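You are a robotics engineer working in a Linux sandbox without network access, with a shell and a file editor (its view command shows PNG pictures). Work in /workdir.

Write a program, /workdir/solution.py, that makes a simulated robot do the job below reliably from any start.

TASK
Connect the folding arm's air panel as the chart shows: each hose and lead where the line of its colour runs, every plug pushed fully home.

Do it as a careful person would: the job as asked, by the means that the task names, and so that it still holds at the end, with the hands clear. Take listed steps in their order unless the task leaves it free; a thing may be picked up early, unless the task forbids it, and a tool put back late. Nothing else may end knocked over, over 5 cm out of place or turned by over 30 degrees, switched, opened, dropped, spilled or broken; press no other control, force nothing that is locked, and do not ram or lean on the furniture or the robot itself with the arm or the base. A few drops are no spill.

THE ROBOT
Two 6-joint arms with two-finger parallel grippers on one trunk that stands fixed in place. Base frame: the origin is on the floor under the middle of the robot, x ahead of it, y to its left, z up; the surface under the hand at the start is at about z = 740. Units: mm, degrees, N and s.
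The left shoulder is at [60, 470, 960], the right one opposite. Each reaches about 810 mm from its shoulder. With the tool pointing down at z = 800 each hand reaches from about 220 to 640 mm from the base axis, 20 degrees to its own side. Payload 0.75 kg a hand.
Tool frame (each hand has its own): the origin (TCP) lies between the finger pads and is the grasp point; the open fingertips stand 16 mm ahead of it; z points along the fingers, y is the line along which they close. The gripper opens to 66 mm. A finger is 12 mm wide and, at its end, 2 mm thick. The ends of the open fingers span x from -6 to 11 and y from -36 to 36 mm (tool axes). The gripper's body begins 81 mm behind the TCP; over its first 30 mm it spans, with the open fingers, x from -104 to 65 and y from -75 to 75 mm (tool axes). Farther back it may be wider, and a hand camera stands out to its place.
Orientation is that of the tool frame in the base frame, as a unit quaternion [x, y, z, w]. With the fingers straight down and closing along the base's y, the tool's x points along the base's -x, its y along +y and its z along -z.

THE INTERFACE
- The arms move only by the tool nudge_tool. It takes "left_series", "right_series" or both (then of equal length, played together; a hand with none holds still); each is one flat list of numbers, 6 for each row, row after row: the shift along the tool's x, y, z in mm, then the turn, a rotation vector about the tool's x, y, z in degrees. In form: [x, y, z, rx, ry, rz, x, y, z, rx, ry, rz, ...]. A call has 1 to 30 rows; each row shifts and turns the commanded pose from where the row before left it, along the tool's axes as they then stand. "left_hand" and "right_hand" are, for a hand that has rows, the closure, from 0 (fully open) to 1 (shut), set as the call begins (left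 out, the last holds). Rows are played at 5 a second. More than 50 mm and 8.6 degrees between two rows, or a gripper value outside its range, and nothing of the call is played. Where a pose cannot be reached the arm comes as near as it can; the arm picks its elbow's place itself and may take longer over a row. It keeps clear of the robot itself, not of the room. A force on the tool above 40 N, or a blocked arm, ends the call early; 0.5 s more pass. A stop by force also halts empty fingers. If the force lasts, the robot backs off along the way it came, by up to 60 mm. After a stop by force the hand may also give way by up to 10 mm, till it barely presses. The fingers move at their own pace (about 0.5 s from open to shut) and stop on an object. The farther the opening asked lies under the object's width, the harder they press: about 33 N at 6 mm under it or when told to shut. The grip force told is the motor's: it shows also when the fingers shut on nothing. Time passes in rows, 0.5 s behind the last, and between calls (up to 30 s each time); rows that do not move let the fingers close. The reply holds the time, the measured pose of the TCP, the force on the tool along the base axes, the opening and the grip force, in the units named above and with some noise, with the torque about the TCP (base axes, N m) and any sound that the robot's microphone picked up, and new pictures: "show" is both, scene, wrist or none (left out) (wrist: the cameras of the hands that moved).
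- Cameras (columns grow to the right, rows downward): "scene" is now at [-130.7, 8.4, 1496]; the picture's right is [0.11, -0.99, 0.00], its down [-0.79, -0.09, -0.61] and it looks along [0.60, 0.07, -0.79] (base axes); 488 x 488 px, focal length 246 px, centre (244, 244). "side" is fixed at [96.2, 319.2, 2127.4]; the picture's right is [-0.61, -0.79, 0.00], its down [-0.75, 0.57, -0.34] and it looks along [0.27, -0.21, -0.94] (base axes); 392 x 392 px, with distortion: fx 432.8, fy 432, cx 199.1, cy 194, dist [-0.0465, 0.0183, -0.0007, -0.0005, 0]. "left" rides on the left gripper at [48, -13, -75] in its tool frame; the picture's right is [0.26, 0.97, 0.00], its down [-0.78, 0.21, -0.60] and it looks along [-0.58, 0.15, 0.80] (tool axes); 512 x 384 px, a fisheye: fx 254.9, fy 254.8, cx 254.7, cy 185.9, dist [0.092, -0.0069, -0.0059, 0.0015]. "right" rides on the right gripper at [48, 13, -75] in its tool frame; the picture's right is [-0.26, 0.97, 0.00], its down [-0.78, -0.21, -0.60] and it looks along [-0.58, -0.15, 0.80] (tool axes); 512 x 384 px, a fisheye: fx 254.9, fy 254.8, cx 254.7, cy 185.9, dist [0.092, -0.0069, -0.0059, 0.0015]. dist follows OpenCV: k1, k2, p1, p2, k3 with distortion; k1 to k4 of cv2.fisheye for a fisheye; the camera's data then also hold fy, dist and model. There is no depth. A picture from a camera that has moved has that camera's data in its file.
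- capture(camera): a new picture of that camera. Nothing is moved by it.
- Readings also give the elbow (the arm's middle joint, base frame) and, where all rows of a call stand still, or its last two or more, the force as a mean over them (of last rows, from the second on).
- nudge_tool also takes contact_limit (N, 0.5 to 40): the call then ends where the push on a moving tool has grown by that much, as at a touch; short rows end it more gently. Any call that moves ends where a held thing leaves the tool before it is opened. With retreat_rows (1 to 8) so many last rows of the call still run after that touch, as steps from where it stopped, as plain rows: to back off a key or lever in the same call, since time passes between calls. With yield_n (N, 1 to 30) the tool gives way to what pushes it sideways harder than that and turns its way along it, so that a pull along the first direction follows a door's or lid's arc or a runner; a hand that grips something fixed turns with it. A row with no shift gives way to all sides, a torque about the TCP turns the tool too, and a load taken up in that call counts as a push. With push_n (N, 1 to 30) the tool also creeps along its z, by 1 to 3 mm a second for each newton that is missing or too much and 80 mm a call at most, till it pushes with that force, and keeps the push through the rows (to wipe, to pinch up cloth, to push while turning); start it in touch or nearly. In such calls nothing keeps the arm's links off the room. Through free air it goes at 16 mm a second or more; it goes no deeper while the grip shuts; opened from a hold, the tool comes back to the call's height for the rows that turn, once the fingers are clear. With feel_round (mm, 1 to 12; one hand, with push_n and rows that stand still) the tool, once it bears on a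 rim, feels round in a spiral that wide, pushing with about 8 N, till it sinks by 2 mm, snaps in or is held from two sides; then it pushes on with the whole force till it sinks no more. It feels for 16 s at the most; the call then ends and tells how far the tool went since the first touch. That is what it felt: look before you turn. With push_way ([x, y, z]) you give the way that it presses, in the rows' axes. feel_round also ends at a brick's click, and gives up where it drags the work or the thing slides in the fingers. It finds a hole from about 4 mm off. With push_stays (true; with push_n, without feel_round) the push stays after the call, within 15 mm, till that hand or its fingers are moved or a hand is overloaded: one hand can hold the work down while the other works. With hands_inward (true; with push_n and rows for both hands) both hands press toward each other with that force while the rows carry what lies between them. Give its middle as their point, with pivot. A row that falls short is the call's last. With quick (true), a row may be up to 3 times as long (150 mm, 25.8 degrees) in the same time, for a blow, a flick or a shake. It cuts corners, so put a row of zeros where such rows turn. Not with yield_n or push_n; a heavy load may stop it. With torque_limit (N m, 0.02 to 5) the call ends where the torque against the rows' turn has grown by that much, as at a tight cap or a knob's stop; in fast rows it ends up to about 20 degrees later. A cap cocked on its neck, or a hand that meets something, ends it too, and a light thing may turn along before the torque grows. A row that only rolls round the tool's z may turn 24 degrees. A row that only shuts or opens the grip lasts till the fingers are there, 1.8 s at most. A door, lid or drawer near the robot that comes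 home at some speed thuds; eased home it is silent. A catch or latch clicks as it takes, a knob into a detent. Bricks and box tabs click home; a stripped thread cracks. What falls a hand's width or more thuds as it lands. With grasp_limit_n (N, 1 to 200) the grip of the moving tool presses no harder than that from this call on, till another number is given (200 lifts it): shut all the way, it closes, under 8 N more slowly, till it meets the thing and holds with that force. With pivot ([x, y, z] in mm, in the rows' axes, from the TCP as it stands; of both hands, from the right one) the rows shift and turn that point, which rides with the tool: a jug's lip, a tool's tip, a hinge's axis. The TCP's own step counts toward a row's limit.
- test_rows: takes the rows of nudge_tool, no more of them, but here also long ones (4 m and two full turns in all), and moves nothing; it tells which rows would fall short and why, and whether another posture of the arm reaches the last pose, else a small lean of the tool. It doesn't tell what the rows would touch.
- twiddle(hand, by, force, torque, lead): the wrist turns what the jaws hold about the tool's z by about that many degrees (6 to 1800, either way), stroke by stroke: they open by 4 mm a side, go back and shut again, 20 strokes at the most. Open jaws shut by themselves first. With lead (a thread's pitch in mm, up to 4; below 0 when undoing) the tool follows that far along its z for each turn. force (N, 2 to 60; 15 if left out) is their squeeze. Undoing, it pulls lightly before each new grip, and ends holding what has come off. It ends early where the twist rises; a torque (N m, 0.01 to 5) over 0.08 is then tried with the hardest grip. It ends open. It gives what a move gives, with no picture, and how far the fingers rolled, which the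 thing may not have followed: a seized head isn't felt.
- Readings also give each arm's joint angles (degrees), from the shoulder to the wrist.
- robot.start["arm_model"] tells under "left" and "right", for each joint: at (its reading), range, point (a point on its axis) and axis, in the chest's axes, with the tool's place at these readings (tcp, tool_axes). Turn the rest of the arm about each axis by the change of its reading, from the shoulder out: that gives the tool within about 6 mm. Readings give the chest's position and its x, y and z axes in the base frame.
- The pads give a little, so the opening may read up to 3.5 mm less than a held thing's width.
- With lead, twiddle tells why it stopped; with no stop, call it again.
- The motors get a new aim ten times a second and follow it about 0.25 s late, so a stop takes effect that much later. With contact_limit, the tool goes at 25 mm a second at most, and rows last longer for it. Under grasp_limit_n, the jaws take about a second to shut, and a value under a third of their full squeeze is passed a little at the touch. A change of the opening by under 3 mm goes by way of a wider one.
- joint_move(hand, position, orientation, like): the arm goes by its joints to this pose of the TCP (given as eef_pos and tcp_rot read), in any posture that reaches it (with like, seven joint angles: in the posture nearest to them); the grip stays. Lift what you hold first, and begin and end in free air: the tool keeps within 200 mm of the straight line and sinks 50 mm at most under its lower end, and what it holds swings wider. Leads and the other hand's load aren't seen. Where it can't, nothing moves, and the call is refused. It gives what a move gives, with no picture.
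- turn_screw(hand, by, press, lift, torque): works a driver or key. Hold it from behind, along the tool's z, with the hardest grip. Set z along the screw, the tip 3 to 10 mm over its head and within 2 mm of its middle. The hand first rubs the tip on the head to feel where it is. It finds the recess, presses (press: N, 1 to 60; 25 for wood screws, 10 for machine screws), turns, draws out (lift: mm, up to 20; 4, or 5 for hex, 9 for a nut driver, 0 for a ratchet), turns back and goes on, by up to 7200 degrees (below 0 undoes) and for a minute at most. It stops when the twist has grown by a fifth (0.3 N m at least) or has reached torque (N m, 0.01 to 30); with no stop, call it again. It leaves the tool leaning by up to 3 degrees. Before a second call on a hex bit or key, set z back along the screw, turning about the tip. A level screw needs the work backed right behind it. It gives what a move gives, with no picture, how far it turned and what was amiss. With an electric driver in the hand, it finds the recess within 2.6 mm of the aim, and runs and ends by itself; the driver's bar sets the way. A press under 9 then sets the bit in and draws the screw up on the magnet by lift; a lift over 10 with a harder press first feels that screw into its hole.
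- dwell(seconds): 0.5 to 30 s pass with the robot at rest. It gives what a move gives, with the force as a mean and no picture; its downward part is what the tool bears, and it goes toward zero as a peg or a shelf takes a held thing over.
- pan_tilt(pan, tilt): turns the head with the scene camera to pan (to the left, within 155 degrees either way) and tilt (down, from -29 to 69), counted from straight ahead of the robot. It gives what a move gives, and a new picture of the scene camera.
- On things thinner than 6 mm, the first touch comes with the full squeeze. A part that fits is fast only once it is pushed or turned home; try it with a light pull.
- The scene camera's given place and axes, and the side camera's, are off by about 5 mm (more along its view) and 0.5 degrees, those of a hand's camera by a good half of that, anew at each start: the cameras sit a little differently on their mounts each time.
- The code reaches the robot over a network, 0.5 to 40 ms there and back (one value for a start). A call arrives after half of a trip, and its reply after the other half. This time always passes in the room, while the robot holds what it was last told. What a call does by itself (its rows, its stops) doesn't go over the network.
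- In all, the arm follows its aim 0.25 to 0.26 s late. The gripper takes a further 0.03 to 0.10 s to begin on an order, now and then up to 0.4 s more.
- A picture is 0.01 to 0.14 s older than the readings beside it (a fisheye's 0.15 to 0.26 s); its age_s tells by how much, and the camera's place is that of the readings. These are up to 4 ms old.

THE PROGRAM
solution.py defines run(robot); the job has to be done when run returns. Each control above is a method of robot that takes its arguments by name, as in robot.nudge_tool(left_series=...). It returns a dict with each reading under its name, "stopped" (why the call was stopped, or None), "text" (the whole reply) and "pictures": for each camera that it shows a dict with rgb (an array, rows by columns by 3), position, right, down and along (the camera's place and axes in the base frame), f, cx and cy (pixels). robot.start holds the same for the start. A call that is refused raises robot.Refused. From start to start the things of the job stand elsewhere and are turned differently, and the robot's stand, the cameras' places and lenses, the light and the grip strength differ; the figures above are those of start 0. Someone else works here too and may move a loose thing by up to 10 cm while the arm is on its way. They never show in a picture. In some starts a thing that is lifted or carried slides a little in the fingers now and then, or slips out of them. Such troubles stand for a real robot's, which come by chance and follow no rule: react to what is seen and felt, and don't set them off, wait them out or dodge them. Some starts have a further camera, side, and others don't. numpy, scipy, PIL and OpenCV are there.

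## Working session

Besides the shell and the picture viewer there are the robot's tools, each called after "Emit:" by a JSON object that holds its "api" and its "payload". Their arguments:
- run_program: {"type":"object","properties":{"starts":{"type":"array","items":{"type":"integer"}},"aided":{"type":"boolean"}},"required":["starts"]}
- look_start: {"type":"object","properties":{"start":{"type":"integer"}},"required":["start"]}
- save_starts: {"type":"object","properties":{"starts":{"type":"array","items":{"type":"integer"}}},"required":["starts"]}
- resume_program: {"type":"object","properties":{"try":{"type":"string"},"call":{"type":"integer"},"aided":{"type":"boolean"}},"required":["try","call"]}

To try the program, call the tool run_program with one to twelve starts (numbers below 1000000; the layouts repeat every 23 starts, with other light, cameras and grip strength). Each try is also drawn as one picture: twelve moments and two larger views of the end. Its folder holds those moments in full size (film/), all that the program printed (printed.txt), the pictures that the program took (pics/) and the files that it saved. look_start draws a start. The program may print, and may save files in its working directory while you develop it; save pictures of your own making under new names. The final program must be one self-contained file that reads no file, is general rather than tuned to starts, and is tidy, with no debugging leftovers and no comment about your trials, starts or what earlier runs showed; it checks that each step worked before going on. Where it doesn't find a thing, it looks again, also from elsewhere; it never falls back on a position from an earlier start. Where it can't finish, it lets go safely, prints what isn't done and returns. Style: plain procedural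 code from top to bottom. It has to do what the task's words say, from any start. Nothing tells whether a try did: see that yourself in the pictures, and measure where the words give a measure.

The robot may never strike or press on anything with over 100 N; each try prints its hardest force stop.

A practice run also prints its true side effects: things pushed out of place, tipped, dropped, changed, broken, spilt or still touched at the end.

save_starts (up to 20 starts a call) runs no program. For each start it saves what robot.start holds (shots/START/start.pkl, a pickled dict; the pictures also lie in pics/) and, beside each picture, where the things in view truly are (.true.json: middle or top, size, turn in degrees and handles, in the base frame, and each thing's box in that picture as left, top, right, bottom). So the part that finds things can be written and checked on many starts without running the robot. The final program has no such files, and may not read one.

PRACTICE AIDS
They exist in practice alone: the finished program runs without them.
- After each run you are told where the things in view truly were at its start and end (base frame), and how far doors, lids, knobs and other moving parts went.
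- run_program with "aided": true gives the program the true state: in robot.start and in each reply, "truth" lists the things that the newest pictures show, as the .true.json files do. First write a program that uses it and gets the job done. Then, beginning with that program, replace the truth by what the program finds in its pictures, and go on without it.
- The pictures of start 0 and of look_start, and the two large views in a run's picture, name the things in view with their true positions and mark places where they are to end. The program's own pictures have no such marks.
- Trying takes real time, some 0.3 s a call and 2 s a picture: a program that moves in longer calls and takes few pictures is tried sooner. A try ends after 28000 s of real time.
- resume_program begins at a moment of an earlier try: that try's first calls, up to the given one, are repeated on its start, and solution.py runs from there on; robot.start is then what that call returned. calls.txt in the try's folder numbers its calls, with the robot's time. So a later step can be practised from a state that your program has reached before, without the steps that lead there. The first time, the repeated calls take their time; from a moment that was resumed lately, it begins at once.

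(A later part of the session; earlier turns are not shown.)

```bash
cd /workdir; ls; ls src dev runs; cat src/10_motion.py
```

```text
dev
pics
runs
shots
solution.py
src
start0
v
dev:
a1.py
a2.py
a3.py
ba0.py
cam.py
col.py
ex1.py
ex2.py
ex3.py
exlib.py
jm.py
p.sh
pan.py
rec.py
t1.py
t2.py
t3.py
tools.py
view.py

runs:
003_start0
004_start0
005_start0
006_start0

src:
10_motion.py
20_camera.py
30_plugs.py
import itertools

import cv2
import numpy as np
from scipy import ndimage
from scipy.optimize import least_squares
from scipy.spatial.transform import Rotation

UP = np.array([0.0, 0.0, 1.0])
TABLE_Z = 740.0

# ---------------------------------------------------------------- arms

SIGN = {"left": -1, "right": 1}
UPPER_ARM, FOREARM, HAND = np.array([59.55, 0.0, 300.0]), 300.0, 199.7
TOOL_AT_ZERO = np.array([[0.0, 0, 1], [0, 1, 0], [-1, 0, 0]])
JOINT_RANGE = np.array([[-170, 170], [-98, 66], [28, 172], [-170, 170], [-100, 120], [-172, 172]])


def unit(v):
    return v / (np.linalg.norm(v, axis=-1, keepdims=True) + 1e-12)


def turn(axis, degrees):
    c, s = np.cos(np.radians(degrees)), np.sin(np.radians(degrees))
    rows = {"x": [[1, 0, 0], [0, c, -s], [0, s, c]],
            "y": [[c, 0, s], [0, 1, 0], [-s, 0, c]],
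            "z": [[c, -s, 0], [s, c, 0], [0, 0, 1]]}
    return np.array(rows[axis])


def spin(vector):
    return Rotation.from_rotvec(vector, degrees=True).as_matrix()


def spin_of(matrix):
    return Rotation.from_matrix(matrix).as_rotvec(degrees=True)


def bearing(v):
    return np.degrees(np.arctan2(v[1], v[0]))


def leaning(heading, lean, camera_on_top=False):
    """Tool axes for fingers that point down and lean toward a heading."""
    axes = turn("z", heading) @ turn("y", 180 - lean)
    return axes @ turn("z", 180) if camera_on_top else axes


def shoulder(side):
    return np.array([60.0, -470.0 * SIGN[side], 960.0])


def forward(side, q):
    s = SIGN[side]
    upper = turn("z", s * q[0]) @ turn("y", q[1])
    fore = upper @ turn("y", q[2] - 90)
    axes = fore @ turn("x", s * q[3]) @ turn("y", q[4]) @ turn("x", s * q[5]) @ TOOL_AT_ZERO
    return shoulder(side) + upper @ UPPER_ARM + FOREARM * fore[:, 0] + HAND * axes[:, 2], axes


def inverse(side, place, axes):
    """Joint angles for a tool pose, or None where it is out of reach."""
    s = SIGN[side]
    wrist = place - HAND * axes[:, 2] - shoulder(side)
    span, upper = np.linalg.norm(wrist), np.linalg.norm(UPPER_ARM)
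    if not 100 < span < upper + FOREARM:
        return None
    rise = np.degrees(np.arcsin(wrist[2] / span))
    upper_rise = rise + np.degrees(np.arccos((upper**2 + span**2 - FOREARM**2) / (2 * upper * span)))
    fore_rise = rise - np.degrees(np.arccos((FOREARM**2 + span**2 - upper**2) / (2 * FOREARM * span)))
    lift = np.degrees(np.arctan2(UPPER_ARM[2], UPPER_ARM[0])) - upper_rise
    m = (turn("z", bearing(wrist)) @ turn("y", -fore_rise)).T @ axes @ TOOL_AT_ZERO.T
    roll, pitch, twist = np.degrees([np.arctan2(m[1, 0], -m[2, 0]), np.arccos(np.clip(m[0, 0], -1, 1)),
                                     np.arctan2(m[0, 1], m[0, 2])])
    return np.array([s * bearing(wrist), lift, 90 - fore_rise - lift, s * roll, pitch, s * twist])


def in_range(q):
    return q is not None and np.all(q > JOINT_RANGE[:, 0]) and np.all(q < JOINT_RANGE[:, 1])


def jacobian(side, q):
    """Tool shift in mm for each degree of each joint."""
    place = forward(side, q)[0]
    return np.array([(forward(side, q + 0.01 * e)[0] - place) / 0.01 for e in np.eye(6)]).T


def tool(job, side):
    reading = job["reading"]
    return np.array(reading[side + "_eef_pos"], float), Rotation.from_quat(reading[side + "_tcp_rot"]).as_matrix()


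def joints(job, side):
    """The joint readings, sharpened by the finer reading of the tool's place."""
    q = np.array(job["reading"][side + "_joint angles"], float)[[0, 1, 3, 4, 5, 6]]
    miss = tool(job, side)[0] - forward(side, q)[0]
    j = jacobian(side, q)
    return q + j.T @ np.linalg.solve(j @ j.T + 2 * np.eye(3), miss)


def send(job, side, aims, still=1, **options):
    """Play joint aims as rows of the tool. Gives the reason of a stop, or None."""
    arm = job[side]
    rows, reached = [], []
    last = arm["aim"]
    for aim in list(aims) + [aims[-1] if len(aims) else last] * still:
        (p0, r0), (p1, r1) = forward(side, last), forward(side, aim)
        parts = int(max(np.linalg.norm(p1 - p0) / 42, np.linalg.norm(spin_of(r0.T @ r1)) / 7.8)) + 1
        for k in range(1, parts + 1):
            q = last + (aim - last) * k / parts
            p1, r1 = forward(side, q)
            rows.append(np.r_[r0.T @ (p1 - p0), spin_of(r0.T @ r1)])
            reached.append(q)
            p0, r0 = p1, r1
        last = aim
    for first in range(0, len(rows), 30):
        reading = job["robot"].nudge_tool(**{side + "_series": np.ravel(rows[first:first + 30]).tolist(),
                                             side + "_hand": arm["closure"]}, **options)
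        job["reading"] = reading
        job["heard"] += reading.get("sound", "") if isinstance(reading.get("sound", ""), str) else str(reading["sound"])
        arm["aim"] = reached[:first + 30][-1]
        if reading["stopped"]:
            arm["aim"] = joints(job, side) + arm["lag"]
            return reading["stopped"]
    return None


def follow(job, side, path, learn=True, **options):
    """Move through joint postures, leading each joint by the lag that its friction causes."""
    arm = job[side]
    last = joints(job, side)
    lead = np.clip(arm["aim"] - last, arm["lag"] - arm["play"], arm["lag"] + arm["play"])
    moved = np.zeros(6, bool)
    anchor, aims = last.copy(), []
    for q in path:
        moving = np.abs(q - anchor) > 0.03
        lead = np.where(moving, arm["lag"] + arm["play"] * np.sign(q - anchor), lead)
        anchor = np.where(moving, q, anchor)
        moved |= moving
        aims.append(q + lead)
    stop = send(job, side, aims, **options)
    if learn and not stop:
        arm["lag"] = arm["lag"] + moved * LEARNING * np.clip(path[-1] - joints(job, side), -0.8, 0.8)
    return stop


LEARNING = np.array([0.5, 0.8, 0.6, 0.2, 0.4, 0.2])


def straight_path(side, q, place, axes, step):
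    """Joint postures along a straight line of the tool, or None where the arm cannot follow it."""
    p0, r0 = forward(side, q)
    swing = spin_of(r0.T @ axes)
    count = int(max(np.linalg.norm(place - p0) / step, np.linalg.norm(swing) / 7)) + 1
    path = []
    for k in range(1, count + 1):
        nxt = inverse(side, p0 + (place - p0) * k / count, r0 @ spin(swing * k / count))
        if nxt is None or np.abs(nxt - q).max() > 40:
            return None
        path.append(nxt)
        q = nxt
    return path


def slide(job, side, place, axes=None, step=25, **options):
    axes = tool(job, side)[1] if axes is None else axes
    path = straight_path(side, joints(job, side), place, axes, step)
    return "out of reach" if path is None else follow(job, side, path, **options)


def swing_path(side, q0, q1):
    (p0, r0), (p1, r1) = forward(side, q0), forward(side, q1)
    count = int(max(np.linalg.norm(p1 - p0) / 25, np.abs(q1 - q0).max() / 6)) + 1
    return [q0 + (q1 - q0) * k / count for k in range(1, count + 1)]


def grip(job, side, opening):
    job[side]["closure"] = float(np.clip(1 - opening / 66, 0, 1))
    send(job, side, [], still=4)
    return job["reading"][side + "_opening"]


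def new_job(robot):
    job = {"robot": robot, "reading": robot.start, "heard": ""}
    for side in SIGN:
        job[side] = {"aim": joints(job, side), "closure": 0.0,
                     "lag": np.array([0, -1.3, -0.35, 0, -0.15, 0]),
                     "play": np.array([0.17, 1.15, 0.45, 0.2, 0.15, 0.15])}
    return job


def take_aim(job, side, q):
    """Command a posture outright, so that the arm's aim is known exactly."""
    place, axes = forward(side, q)
    job["reading"] = job["robot"].joint_move(hand=side, position=place.tolist(), like=np.insert(q, 2, 0).tolist(),
                                             orientation=Rotation.from_matrix(axes).as_quat().tolist())
    job[side]["aim"] = q
```

```bash
cd /workdir; cat src/20_camera.py src/30_plugs.py
```

```text
# ---------------------------------------------------------------- cameras


def view_of(picture):
    view = dict(picture)
    u, _, v = np.linalg.svd(np.array([picture["right"], picture["down"], picture["along"]], float).T)
    view["axes"] = u @ v
    view["position"] = np.array(picture["position"], float)
    view["image"] = np.asarray(picture["rgb"], np.float32)
    return view


def look(job, camera):
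    return view_of(job["robot"].capture(camera=camera)["pictures"][camera])


def lens(view, angle):
    k, a2 = view["dist"], angle * angle
    return 1 + a2 * (k[0] + a2 * (k[1] + a2 * (k[2] + a2 * k[3])))


def project(view, points):
    p = (points - view["position"]) @ view["axes"]
    if view.get("model") == "fisheye":
        off = np.hypot(p[..., 0], p[..., 1]) + 1e-9
        angle = np.minimum(np.arctan2(off, p[..., 2]), 1.5)
        scale = angle * lens(view, angle) / off
    else:
        scale = 1 / np.maximum(p[..., 2], 1e-3)
    return np.stack([view["cx"] + view["f"] * scale * p[..., 0],
                     view["cy"] + view.get("fy", view["f"]) * scale * p[..., 1]], -1)


def sight(view, pixels):
    """Directions in which pixels of a hand's camera look."""
    xy = (np.asarray(pixels, float) - [view["cx"], view["cy"]]) / [view["f"], view["fy"]]
    off = np.linalg.norm(xy, axis=-1, keepdims=True) + 1e-9
    angle = off
    for _ in range(10):
        angle = off / lens(view, angle)
    return np.concatenate([xy / off * np.sin(angle), np.cos(angle)], -1) @ view["axes"].T


def read(image, pixels):
    pixels = pixels.astype(np.float32)
    return cv2.remap(image, pixels[..., 0], pixels[..., 1], cv2.INTER_LINEAR)


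def in_picture(view, pixels, margin=3):
    height, width = view["image"].shape[:2]
    return np.all((pixels > margin) & (pixels < np.array([width, height]) - 1 - margin), axis=-1)


def level_grid(centre, reach, step):
    """Points of a level square: rows run along x, columns along y."""
    ticks = np.arange(-int(reach / step), int(reach / step) + 1) * step
    x, y = np.meshgrid(ticks, ticks, indexing="ij")
    return centre + np.stack([x, y, 0 * x], -1)


def moved_view(view, change):
    return dict(view, position=view["position"] + change[:3], axes=spin(change[3:]) @ view["axes"])


# ---------------------------------------------------------------- plugs
# A plug is given by the middle of its barrel's front face and by its axis, which points along the pin.

BARREL, TAIL = 28.0, 10.0
HOSE, LEAD = {"radius": 7.5, "pin": 14.0}, {"radius": 6.5, "pin": 10.0}
KIND = {"red": HOSE, "green": HOSE, "blue": HOSE, "yellow": LEAD, "black": LEAD}
# Tints beside that of the table: log(red / green), log(blue / green).
TINT = {"red": (0.95, 0.03), "green": (-0.7, -0.35), "blue": (-0.54, 0.69), "yellow": (0.12, -0.95),
        "brass": (0.25, -0.8)}


def table_colour(view):
    points = level_grid(np.array([480.0, 0, TABLE_Z]), 500, 6).reshape(-1, 3)
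    pixels = project(view, points[(points[:, 0] > 270) & (points[:, 0] < 720)])
    colours = read(view["image"], pixels[in_picture(view, pixels, 20)][None])[0] + 4
    tint = np.log(colours / colours[:, 1:2])
    colours = colours[(np.abs(tint[:, 0] - 0.07) < 0.2) & (np.abs(tint[:, 2] + 0.22) < 0.17)]
    return np.median(colours[colours[:, 1] >= 0.7 * np.percentile(colours[:, 1], 80)], axis=0)


def likeness(view, colour):
    """For each pixel, from 0 to 1, how well it matches a colour."""
    if colour not in view:
        light = np.log((cv2.GaussianBlur(view["image"], (0, 0), 0.7) + 4) / view["table"]).astype(np.float32)
        a, b = light[..., 0] - light[..., 1], light[..., 2] - light[..., 1]
        if colour == "black":
            match = np.clip((-light.max(2) - 0.25) / 0.4, 0, 1) * np.clip((0.4 - np.hypot(a, b - 0.08)) / 0.15, 0, 1)
        else:
            ta, tb = TINT[colour]
            size = np.hypot(ta, tb)
            along, across = (a * ta + b * tb) / size**2, np.abs(a * tb - b * ta) / size**2
            match = np.clip((along - 0.2) / 0.4, 0, 1) * np.clip((0.2 + 0.4 * along - across) / 0.15, 0, 1)
        view[colour] = match.astype(np.float32)
    return view[colour]


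def colour_amount(view, colour):
    """A picture that is linear in the share of a colour, so that blur does not shift its edges."""
    image = view["image"] / view["table"].astype(np.float32)
    if colour == "black":
        return -image.mean(2)
    paint = np.exp([TINT[colour][0], 0, TINT[colour][1]])
    paint = paint / paint.max()
    weights = paint - paint.mean()
    return image @ (weights / (weights @ paint)).astype(np.float32)


def outline(eye, face, axis, radius):
    """Points on the outline of barrels as seen from a place, and the outward direction at each."""
    face, axis = face[..., None, :], axis[..., None, :]
    height = np.sum((eye - face) * axis, -1, keepdims=True)
    toward = eye - face - height * axis
    cos = np.minimum(radius / np.linalg.norm(toward, axis=-1, keepdims=True), 0.9)
    toward = unit(toward)
    across = np.cross(axis, toward)
    points, normals = [], []
    for hand in (-1, 1):
        normal = cos * toward + hand * np.sqrt(1 - cos**2) * across
        points.append(face + radius * normal - np.linspace(2, BARREL - 2, 12)[:, None] * axis)
        normals.append(normal + 0 * points[-1])
    angles = np.radians([-58, -48, -38, -12, 12, 38, 48, 58])[:, None]
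    for end, outward, shown in ((face, axis, height > 0), (face - BARREL * axis, -axis, height < -BARREL)):
        rim = np.cos(angles) * np.where(shown, -toward, toward) + np.sin(angles) * across
        tangent = np.cross(axis, rim)
        points.append(end + radius * rim)
        normal = unit(np.cross(tangent, points[-1] - eye))
        normals.append(normal * np.sign(np.sum(normal * (outward + rim), -1, keepdims=True)))
    return np.concatenate(points, -2), np.concatenate(normals, -2)


def cover(view, colour, face, axis):
    """For many guessed poses: how much the colour fills the barrel and ends at its outline."""
    points, normals = outline(view["position"], face, axis, KIND[colour]["radius"])
    match = likeness(view, colour)
    inside, outside = (read(match, project(view, points + k * normals)) for k in (-2.0, 2.0))
    return (inside - outside).mean(-1)


def find_edges(view, colour, face, axis, reach):
    points, normals = outline(view["position"], face, axis, KIND[colour]["radius"])
    pixels = project(view, points)
    outward = unit(project(view, points + 0.1 * normals) - pixels)
    steps = np.arange(-reach - 2.5, reach + 2.6, 0.25)
    line = pixels[:, None] + steps[:, None] * outward[:, None]
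    sideways = outward[:, None, ::-1] * [1, -1]
    amount = colour_amount(view, colour)
    profile = np.mean([read(amount, line + k * sideways) for k in (-1, 0, 1)], axis=0)
    fall = -ndimage.gaussian_filter1d(profile, 2.8, axis=1, order=1)[:, 10:-10] * 4
    match = read(likeness(view, colour), line)
    best = np.argmax(fall * (match[:, :-20] + 0.05) * np.exp(-0.5 * (steps[10:-10] / reach)**2), axis=1)
    rows = np.arange(len(points))
    for _ in range(3):
        best = np.clip(best, 1, fall.shape[1] - 2)
        best = best + np.argmax([fall[rows, best + k] for k in (-1, 0, 1)], axis=0) - 1
    best = np.clip(best, 1, fall.shape[1] - 2)
    before, top, after = (fall[rows, best + k] for k in (-1, 0, 1))
    offset = steps[10:-10][best] + 0.125 * (after - before) / np.maximum(2 * top - before - after, 1e-6)
    found = ((top > np.maximum(before, after)) & (top > 0.025) & (match[rows, best] > 0.5)
             & (match[rows, best + 20] < 0.6) & in_picture(view, pixels))
    return pixels + offset[:, None] * outward, outward, found


def fit_plug(views, colour, face, axis, doubt):
    """Fit a plug's outline to pictures. doubt(face, axis) gives the misfit with what is known besides.
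    Gives the face, the axis and the share of the outline that was confirmed."""
    radius = KIND[colour]["radius"]
    tilts = np.linalg.svd(axis[None])[2][1:]
    middle = face - BARREL / 2 * axis

    def pose(x):
        turned = unit(axis + x[3:] @ tilts / 20)
        return middle + x[:3] + BARREL / 2 * turned, turned

    def gaps(x):
        return np.concatenate([
            np.sum((project(view, outline(view["position"], *pose(x), radius)[0]) - spot) * outward, -1)[found]
            for view, (spot, outward, found) in zip(views, edges)])

    def misfit(x):
        gap = gaps(x)
        return np.r_[np.sign(gap) * np.sqrt(np.log1p((gap / slack)**2)) * slack / 0.35, doubt(*pose(x))]

    x = np.zeros(5)
    for reach, slack in ((5, 2.0), (3, 1.0), (2, 0.5)):
        edges = [find_edges(view, colour, *pose(x), reach) for view in views]
        x = least_squares(misfit, x, max_nfev=15).x
    return (*pose(x), np.sum(np.abs(gaps(x)) < 0.9) / (40 * len(views)))
```

```bash
cd /workdir; cat dev/rec.py dev/ex3.py dev/tools.py dev/view.py dev/pan.py dev/p.sh
```

```text
import pickle, time
np.set_printoptions(precision=2, suppress=True, linewidth=170)
LOG=[]
class Rec:
    def __init__(s, robot):
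        s.r=robot; s.start=robot.start; s.Refused=robot.Refused; s.truth=robot.start.get('truth')
        LOG.append(('start',{},robot.start))
    def __getattr__(s,name):
        def f(**kw):
            out=getattr(s.r,name)(**kw)
            LOG.append((name,kw,out))
            if out.get('truth'): s.truth=out['truth']
            extra=[k for k in out if k not in LOG[0][2] and k not in ('pictures','taken','truth') and 'mean force' not in k and 'joints allow' not in k]
            if out['stopped'] or extra: print('   [%d]'%(len(LOG)-1),name,out['stopped'],{k:out[k] for k in extra})
            return out
        return f
def save(): pickle.dump(LOG,open('log.pkl','wb'))
def say(*a): print(len(LOG)-1,*a)
def tplugs(rb,col): return [t for t in rb.truth if t['name'].startswith(col) and 'plug' in t['name']]
def st(job,side,tag,want=None):
    r=job['reading']; p,R=tool(job,side)
    say(tag,'p',p,'' if want is None else ('err',p-want),'lag',job[side]['aim']-joints(job,side),'F',r[side+'_contact_force'],'open',r[side+'_opening'],r[side+'_grasp_force'])
def run(robot):
    rb=Rec(robot); job=new_job(rb); side='right'
    try:
        take_aim(job,side,joints(job,side))
        a=np.array([np.cos(np.radians(63)),np.sin(np.radians(63)),0]); c=np.array([381,-162,747.5])
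        R=leaning(63,45,True); front=c+13*a
        tcp=front-22*a+UP*8.1-np.array([3,0,0])
        job[side]['closure']=0.45
        follow(job,side,swing_path(side,joints(job,side),inverse(side,tcp+UP*120,R))); st(job,side,'high',tcp+UP*120); look(job,side)
        slide(job,side,tcp+UP*30,R); st(job,side,'hover',tcp+UP*30)
        slide(job,side,tcp+UP*30,R); st(job,side,'hover',tcp+UP*30); look(job,side)
        for h in [15,8,4,0,-4,-8,-12]:
            slide(job,side,tcp+UP*h,R,learn=h>5,still=2); st(job,side,h,tcp+UP*h)
            if h in (8,0,-12): look(job,side)
        grip(job,side,0); st(job,side,'grip'); look(job,side)
        slide(job,side,tcp+UP*40,R); st(job,side,'lift'); look(job,side); say(tplugs(rb,'green'))
        slide(job,side,tcp+UP*100,R); st(job,side,'lift'); look(job,side); say(tplugs(rb,'green'))
        S=np.array([452-5,26+2,791.]); R2=leaning(48,45); t2=S+UP*(22+13+15)+R2@[0.707,0,-0.707]*8.1
        follow(job,side,swing_path(side,joints(job,side),inverse(side,t2+UP*20,R2))); st(job,side,'over',t2+UP*20); look(job,side); look(job,'scene'); say(tplugs(rb,'green'))
        slide(job,side,t2,R2); st(job,side,'hover',t2); look(job,side); say(tplugs(rb,'green'))
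        take_aim(job,'left',joints(job,'left'))
        follow(job,'left',swing_path('left',joints(job,'left'),inverse('left',np.array([420,180,880.]),leaning(-70,30)))); look(job,'left')
    finally: save()
import sys,pickle,glob,os
sys.path.insert(0,'/workdir/dev')
from view import load,pics,sheet,tag
for _f in sorted(glob.glob('/workdir/src/*.py')): exec(compile(open(_f).read(),_f,'exec'))
np.set_printoptions(precision=2,suppress=True,linewidth=170)
def loadn(n,k=0): return load(sorted(os.path.basename(d) for d in glob.glob(f'/workdir/runs/{int(n):03d}*'))[k])
def getv(L,i,cam=None,table=None):
    P=L[i][2]['pictures']; v=view_of(P[cam] if cam else list(P.values())[0])
    v['table']=table_colour(v) if table is None else table
    return v
def reading_at(L,i):
    while 'left_eef_pos' not in L[i][2]: i-=1
    return L[i][2]
def toolat(L,i,side): return tool({'reading':reading_at(L,i)},side)
def draw_plug(v,col,face,axis,half=50,z=4):
    pts,_=outline(v['position'],face,axis,KIND[col]['radius']); uv=project(v,pts); c=project(v,face-8*axis).astype(int)
    o=c-half; M=np.array([[z,0,-o[0]*z],[0,z,-o[1]*z]],float)
    im=cv2.warpAffine(v['rgb'],M,(2*half*z,2*half*z),flags=cv2.INTER_CUBIC)
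    sp,_,f=find_edges(v,col,face,axis,2)
    for u,s,k in zip(uv,sp,f):
        cv2.circle(im,tuple(((u-o)*z).round().astype(int).tolist()),1,(255,255,255) if k and np.linalg.norm(u-s)<0.9 else (255,0,255),-1)
    cv2.circle(im,tuple(((project(v,face+KIND[col]['pin']*axis)-o)*z).round().astype(int).tolist()),2,(0,255,255),-1)
    return im
import sys,pickle,cv2,numpy as np
def load(run):
    return pickle.load(open(f'/workdir/runs/{run}/log.pkl','rb'))
def pics(L):
    return [(i,c,p) for i,(n,kw,o) in enumerate(L) for c,p in o.get('pictures',{}).items()]
def sheet(ims,out,cols=3):
    h=max(i.shape[0] for i in ims); w=max(i.shape[1] for i in ims)
    rows=(len(ims)+cols-1)//cols; S=np.zeros((rows*h,cols*w,3),np.uint8)
    for k,im in enumerate(ims): S[k//cols*h:k//cols*h+im.shape[0],k%cols*w:k%cols*w+im.shape[1]]=im
    cv2.imwrite(out,S[:,:,::-1])
def tag(im,t):
    im=np.ascontiguousarray(im).copy(); cv2.putText(im,str(t),(4,16),0,0.55,(255,0,255),2); return im
if __name__=='__main__':
    L=load(sys.argv[1]); P=pics(L)
    sel=[int(a) for a in sys.argv[2].split(',')] if ',' in sys.argv[2] else range(*[int(a) for a in sys.argv[2].split(':')])
    sc=float(sys.argv[4]) if len(sys.argv)>4 else 1
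    sheet([tag(cv2.resize(p['rgb'],None,fx=sc,fy=sc,interpolation=cv2.INTER_CUBIC if sc>1 else cv2.INTER_AREA),f'{i}{c[0]}') for i,c,p in P if i in sel],'/workdir/v/s.png',int(sys.argv[3]) if len(sys.argv)>3 else 3)
import sys; sys.path.insert(0,'/workdir/dev')
from view import *; from cam import *
from scipy.optimize import least_squares
from scipy import ndimage
np.set_printoptions(precision=2,suppress=True,linewidth=150)
SOCK=dict(COIL=(-62,-128),B=(-62,-66),A=(-62,-20),P=(-62,26),OUT=(-62,102),ARM=(56,-138),HOME=(56,-96),BEAM=(56,-54),UP=(56,44),SW=(56,100),DOWN=(56,156))
def ring_map(top,res):
    f=cv2.GaussianBlur(top.astype(np.float32),(0,0),0.5/res)
    gx=cv2.Sobel(f,cv2.CV_32F,1,0)/(8*res); gy=cv2.Sobel(f,cv2.CV_32F,0,1)/(8*res)
    a=(gx*gx-gy*gy).sum(2); b=(2*gx*gy).sum(2); m=(gx*gx+gy*gy).sum(2)+60
    n=int(11/res); x,y=np.meshgrid(np.arange(-n,n+1)*res,np.arange(-n,n+1)*res); r=np.hypot(x,y)+1e-6
    w=np.exp(-(r-9)**2/1.5)+1.5*np.exp(-((r-4.4)/1.7)**4); w/=w.sum()
    return cv2.filter2D(a/m,-1,w*(x*x-y*y)/r**2)+cv2.filter2D(b/m,-1,w*2*x*y/r**2)
def peak(S,y,x):
    dx=(S[y,x+1]-S[y,x-1])/(2*(2*S[y,x]-S[y,x+1]-S[y,x-1])+1e-9); dy=(S[y+1,x]-S[y-1,x])/(2*(2*S[y,x]-S[y+1,x]-S[y-1,x])+1e-9)
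    return x+dx,y+dy
def ring_at(p,C,X,search,res=0.4):
    n=int((12+search)/res); g=np.arange(-n,n+1)*res; gx,gy=np.meshgrid(g,g)
    S=ring_map(sample(p,C,X+np.stack([gx,gy,gx*0],-1)),res)
    y,x=np.unravel_index(np.where(np.hypot(gx,gy)<search,S,-1).argmax(),S.shape); u,v=peak(S,y,x)
    return S[y,x],proj(p,(X+[(u-n)*res,(v-n)*res,0]-C[0])@C[1])
def shifted(C,d): return C[0]+d[:3],Rot.from_rotvec(d[3:],degrees=True).as_matrix()@C[1]
def locate(p,W,verbose=False):
    C0=campose(p); d=np.zeros(6)
    for search in (20,6,3):
        C=shifted(C0,d); obs={}
        for n,X in W.items():
            uv=proj(p,(X-C[0])@C[1])
            if not(5<uv[0]<507 and 5<uv[1]<379): continue
            s,uv=ring_at(p,C,X,search,0.7 if search>10 else 0.4)
            if s>0.42: obs[n]=(uv,s)
        if len(obs)<3: return None,obs
        def res(d):
            C=shifted(C0,d); return np.r_[np.concatenate([(proj(p,(W[n]-C[0])@C[1])-uv)/0.3 for n,(uv,s) in obs.items()]),d[:3]/15,d[3:]/4]
        s=least_squares(res,d,loss='soft_l1'); d=s.x
    return d,obs
if __name__=='__main__':
    L=load('004_start0'); P=[(i,c,p) for i,c,p in pics(L) if c in('left','right')]
    W={n:np.array([517.4+x,91+y,791.]) for n,(x,y) in SOCK.items()}
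    A=[]
    for i,c,p in P:
        d,obs=locate(p,W)
        if d is not None and len(obs)>=5: A.append((i,c,p,d,obs))
    names=list(W)
    def res(x,k=False):
        X=dict(zip(names,x[:33].reshape(-1,3))); r=[]
        for (i,c,p,_,obs),d in zip(A,x[33:].reshape(-1,6)):
            C=shifted(campose(p),d); e=np.array([proj(p,(X[n]-C[0])@C[1])-uv for n,(uv,s) in obs.items()])
            if k: print(i,c,d,len(obs),np.linalg.norm(e,axis=1).round(1))
            r+=list(e.ravel()/0.2)+list(d[:3]/8)+list(d[3:]/3)
        r+=list((x[2:33:3]-791)/K)
        return np.array(r)
    for K in (5,0.01):
        s=least_squares(res,np.r_[np.concatenate([W[n] for n in names]),np.concatenate([a[3] for a in A])],loss='soft_l1'); res(s.x,K<1); print(s.cost)
        X=s.x[:33].reshape(-1,3); ey=X[4]-X[0]; ey[2]=0; ey/=np.linalg.norm(ey); print(X[0],ey)
        print({n:((x-X[0])@np.array([[ey[1],-ey[0],0],ey,[0,0,1]]).T).round(1).tolist() for n,x in zip(names,X)})
#!/bin/bash
cut -c1-${2:-220} /workdir/runs/$(ls /workdir/runs | grep "^$1" | head -1)/printed.txt
```

View /workdir/start0/pics/000_scene.png

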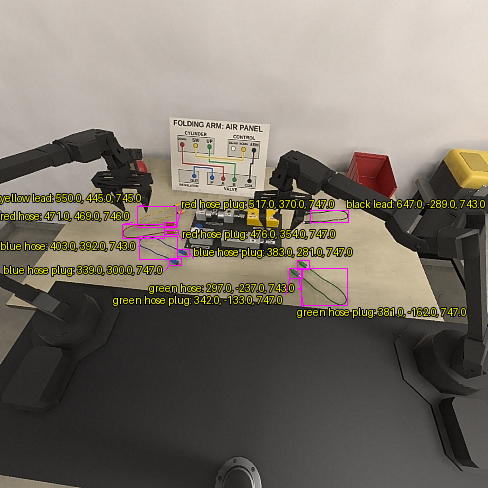

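```bash
cd /workdir; ls shots/0 shots/0/pics v runs/006_start0; cat shots/0/pics/*scene*.true.json | head -c 5000; dev/p.sh 006 | head -60
```

```text
runs/006_start0:
calls.txt
film
film.png
log.pkl
pics
printed.txt
solution.py

shots/0:
pics
start.pkl

shots/0/pics:
000_left.json
000_left.png
000_left.true.json
000_right.json
000_right.png
000_right.true.json
000_scene.json
000_scene.png
000_scene.true.json
000_side.json
000_side.png
000_side.true.json

v:
a.png
b.png
m0.png
m1.png
s.png
{"time_s": 0.0, "things": [{"name": "blue hose", "centre": [403.0, 392.0, 743.0], "corners": [[348.0, 322.0, 747.0], [392.0, 303.0, 747.0], [445.0, 448.0, 742.0], [410.0, 461.0, 742.0]], "top_z": 748.0, "box": [139, 236, 177, 259]}, {"name": "blue hose plug", "centre": [339.0, 300.0, 747.0], "size": [15.0, 15.0, 52.0], "yaw": 150.0, "tilt": 90, "foot_top_z": [740.0, 755.0], "box": [169, 258, 181, 265]}, {"name": "blue hose plug", "centre": [383.0, 281.0, 747.0], "size": [15.0, 15.0, 52.0], "yaw": 149.0, "tilt": 90, "foot_top_z": [740.0, 755.0], "box": [177, 249, 189, 256]}, {"name": "red hose", "centre": [471.0, 469.0, 746.0], "corners": [[435.0, 530.0, 744.0], [471.0, 377.0, 747.0], [513.0, 393.0, 747.0], [468.0, 539.0, 750.0]], "top_z": 751.0, "box": [122, 224, 164, 238]}, {"name": "red hose plug", "centre": [476.0, 354.0, 747.0], "size": [15.0, 15.0, 52.0], "yaw": -168.0, "tilt": 90, "foot_top_z": [739.0, 756.0], "box": [164, 230, 178, 234]}, {"name": "red hose plug", "centre": [517.0, 370.0, 747.0], "size": [15.0, 15.0, 52.0], "yaw": -170.0, "tilt": 90, "foot_top_z": [739.0, 756.0], "box": [164, 222, 177, 226]}, {"name": "green hose", "centre": [297.0, -237.0, 743.0], "corners": [[241.0, -283.0, 742.0], [265.0, -301.0, 742.0], [367.0, -181.0, 747.0], [328.0, -153.0, 747.0]], "top_z":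 748.0, "box": [301, 268, 347, 305]}, {"name": "green hose plug", "centre": [342.0, -133.0, 747.0], "size": [15.0, 15.0, 52.0], "yaw": -32.0, "tilt": 90, "foot_top_z": [740.0, 755.0], "box": [289, 268, 302, 278]}, {"name": "green hose plug", "centre": [381.0, -162.0, 747.0], "size": [15.0, 15.0, 52.0], "yaw": -27.0, "tilt": 90, "foot_top_z": [740.0, 755.0], "box": [297, 260, 309, 269]}, {"name": "black lead", "centre": [647.0, -289.0, 743.0], "corners": [[600.0, -213.0, 746.0], [649.0, -362.0, 742.0], [679.0, -354.0, 742.0], [646.0, -200.0, 746.0]], "top_z": 747.0, "box": [310, 210, 348, 222]}, {"name": "black lead plug", "centre": [594.0, -192.0, 746.0], "size": [13.0, 13.0, 48.0], "yaw": 24.0, "tilt": 90, "foot_top_z": [740.0, 753.0]}, {"name": "black lead plug", "centre": [640.0, -179.0, 746.0], "size": [13.0, 13.0, 48.0], "yaw": 32.0, "tilt": 90, "foot_top_z": [740.0, 753.0]}, {"name": "yellow lead", "centre": [550.0, 445.0, 745.0], "corners": [[492.0, 488.0, 745.0], [579.0, 362.0, 746.0], [621.0, 388.0, 746.0], [520.0, 508.0, 742.0]], "top_z": 748.0, "box": [137, 206, 176, 227]}, {"name": "yellow lead plug", "centre": [591.0, 344.0, 746.0], "size": [13.0, 13.0, 48.0], "yaw": 34.0, "tilt": 90, "foot_top_z": [739.0, 754.0]}, {"name": "yellow lead plug", "centre": [633.0, 370.0, 746.0], "size": [13.0, 13.0, 48.0], "yaw": 35.0, "tilt": 90, "foot_top_z": [739.0, 754.0]}]}2 high p [ 374.5 -169.4  880.8] ('err', array([0.59, 0.62, 5.2 ])) lag [-0.29 -1.7  -0.03 -0.5  -0.1   0.77] F [4.9, 3.4, -2.3] open 36.0 0.0
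4 hover p [ 373.5 -171.6  781.2] ('err', array([-0.41, -1.58, -4.4 ])) lag [-0.13 -0.17 -0.85 -0.26  0.09  0.25] F [-4.1, -2.0, 3.1] open 36.0 0.1
5 hover p [ 375.3 -168.7  788.4] ('err', array([1.39, 1.32, 2.8 ])) lag [ 0.16 -2.03 -0.62  0.17  0.2  -0.1 ] F [-0.8, -1.2, -3.2] open 36.0 0.1
7 15 p [ 373.3 -170.9  768.8] ('err', array([-0.61, -0.88, -1.8 ])) lag [ 0.13  0.04 -0.92 -0.11  0.25  0.27] F [-3.2, -3.0, 2.8] open 36.0 0.0
8 8 p [ 375.1 -171.   762.5] ('err', array([ 1.19, -0.98, -1.1 ])) lag [-0.06 -0.14 -0.83 -0.39  0.15  0.36] F [-3.1, -2.4, 4.0] open 36.0 0.1
10 4 p [ 373.6 -169.7  759.5] ('err', array([-0.31,  0.32, -0.1 ])) lag [ 0.06 -0.04 -0.86 -0.3   0.39  0.44] F [-3.6, -2.3, 3.9] open 36.0 0.0
11 0 p [ 375.4 -169.8  755.7] ('err', array([1.49, 0.22, 0.1 ])) lag [-0.02 -0.15 -0.57  0.35  0.36 -0.12] F [-2.5, -1.3, 2.7] open 36.0 0.0
13 -4 p [ 374.1 -169.9  750.4] ('err', array([ 0.19,  0.12, -1.2 ])) lag [ 0.23 -0.34  0.15 -0.14  0.05  0.25] F [2.4, 1.3, 2.0] open 36.0 0.0
14 -8 p [ 373.8 -169.9  746.8] ('err', array([-0.11,  0.12, -0.8 ])) lag [ 0.04 -0.17 -0.81 -0.56  0.41  0.46] F [-3.1, -4.6, 5.4] open 36.0 0.1
15 -12 p [ 375.6 -168.5  746.8] ('err', array([1.69, 1.52, 3.2 ])) lag [-0.08  0.22 -0.74  0.11 -0.04  0.01] F [-8.1, -4.5, 9.1] open 36.2 1.1
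17 grip p [ 376.8 -169.2  746.4]  lag [ 0.14  0.11 -0.6   0.4  -0.04 -0.69] F [-7.0, -4.0, 14.5] open 13.6 33.4
19 lift p [ 375.6 -168.6  796.9]  lag [ 0.29 -2.51  0.21 -1.02 -0.66  1.34] F [4.2, 2.5, -5.3] open 13.6 33.2
20 [{'name': 'green hose plug', 'centre': [342.0, -133.0, 748.0], 'size': [15.0, 15.0, 52.0], 'yaw': -29.0, 'tilt': 90, 'foot_top_z': [740.0, 755.0]}, {'name': 'green hose plug', 'centre': [392.0, -170.0, 790.0], 'size':
21 lift p [ 375.5 -169.4  859.7]  lag [ 0.11 -1.94 -0.65 -0.66  0.11  0.89] F [-0.5, -1.1, -3.0] open 13.6 32.0
22 [{'name': 'green hose plug', 'centre': [340.0, -131.0, 748.0], 'size': [15.0, 15.0, 52.0], 'yaw': -31.0, 'tilt': 90, 'foot_top_z': [738.0, 757.0]}, {'name': 'green hose plug', 'centre': [388.0, -169.0, 852.0], 'size':
24 over p [441.   19.4 851.8] ('err', array([-0.58, -2.58, -9.2 ])) lag [ 0.3  -0.48 -0.82 -1.04 -0.31  0.51] F [-4.3, -7.3, 1.9] open 13.6 33.6
26 [{'name': 'green hose plug', 'centre': [369.0, -111.0, 748.0], 'size': [15.0, 15.0, 52.0], 'yaw': 113.0, 'tilt': 90, 'foot_top_z': [737.0, 758.0]}, {'name': 'green hose plug', 'centre': [461.0, 18.0, 847.0], 'size': [
27 hover p [442.5  21.4 839.9] ('err', array([ 0.92, -0.58, -1.1 ])) lag [ 0.35 -0.48  0.25 -0.97 -0.29  1.16] F [1.2, 2.4, 1.7] open 13.6 33.2
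28 [{'name': 'green hose plug', 'centre': [369.0, -111.0, 748.0], 'size': [15.0, 15.0, 52.0], 'yaw': 113.0, 'tilt': 90, 'foot_top_z': [737.0, 758.0]}, {'name': 'green hose plug', 'centre': [464.0, 19.0, 835.0], 'size': [
```

```bash
cd /workdir; python3 dev/view.py 006_start0 3,6,18,20,25,28,31,26 3 1
```

```text
(no output)
```

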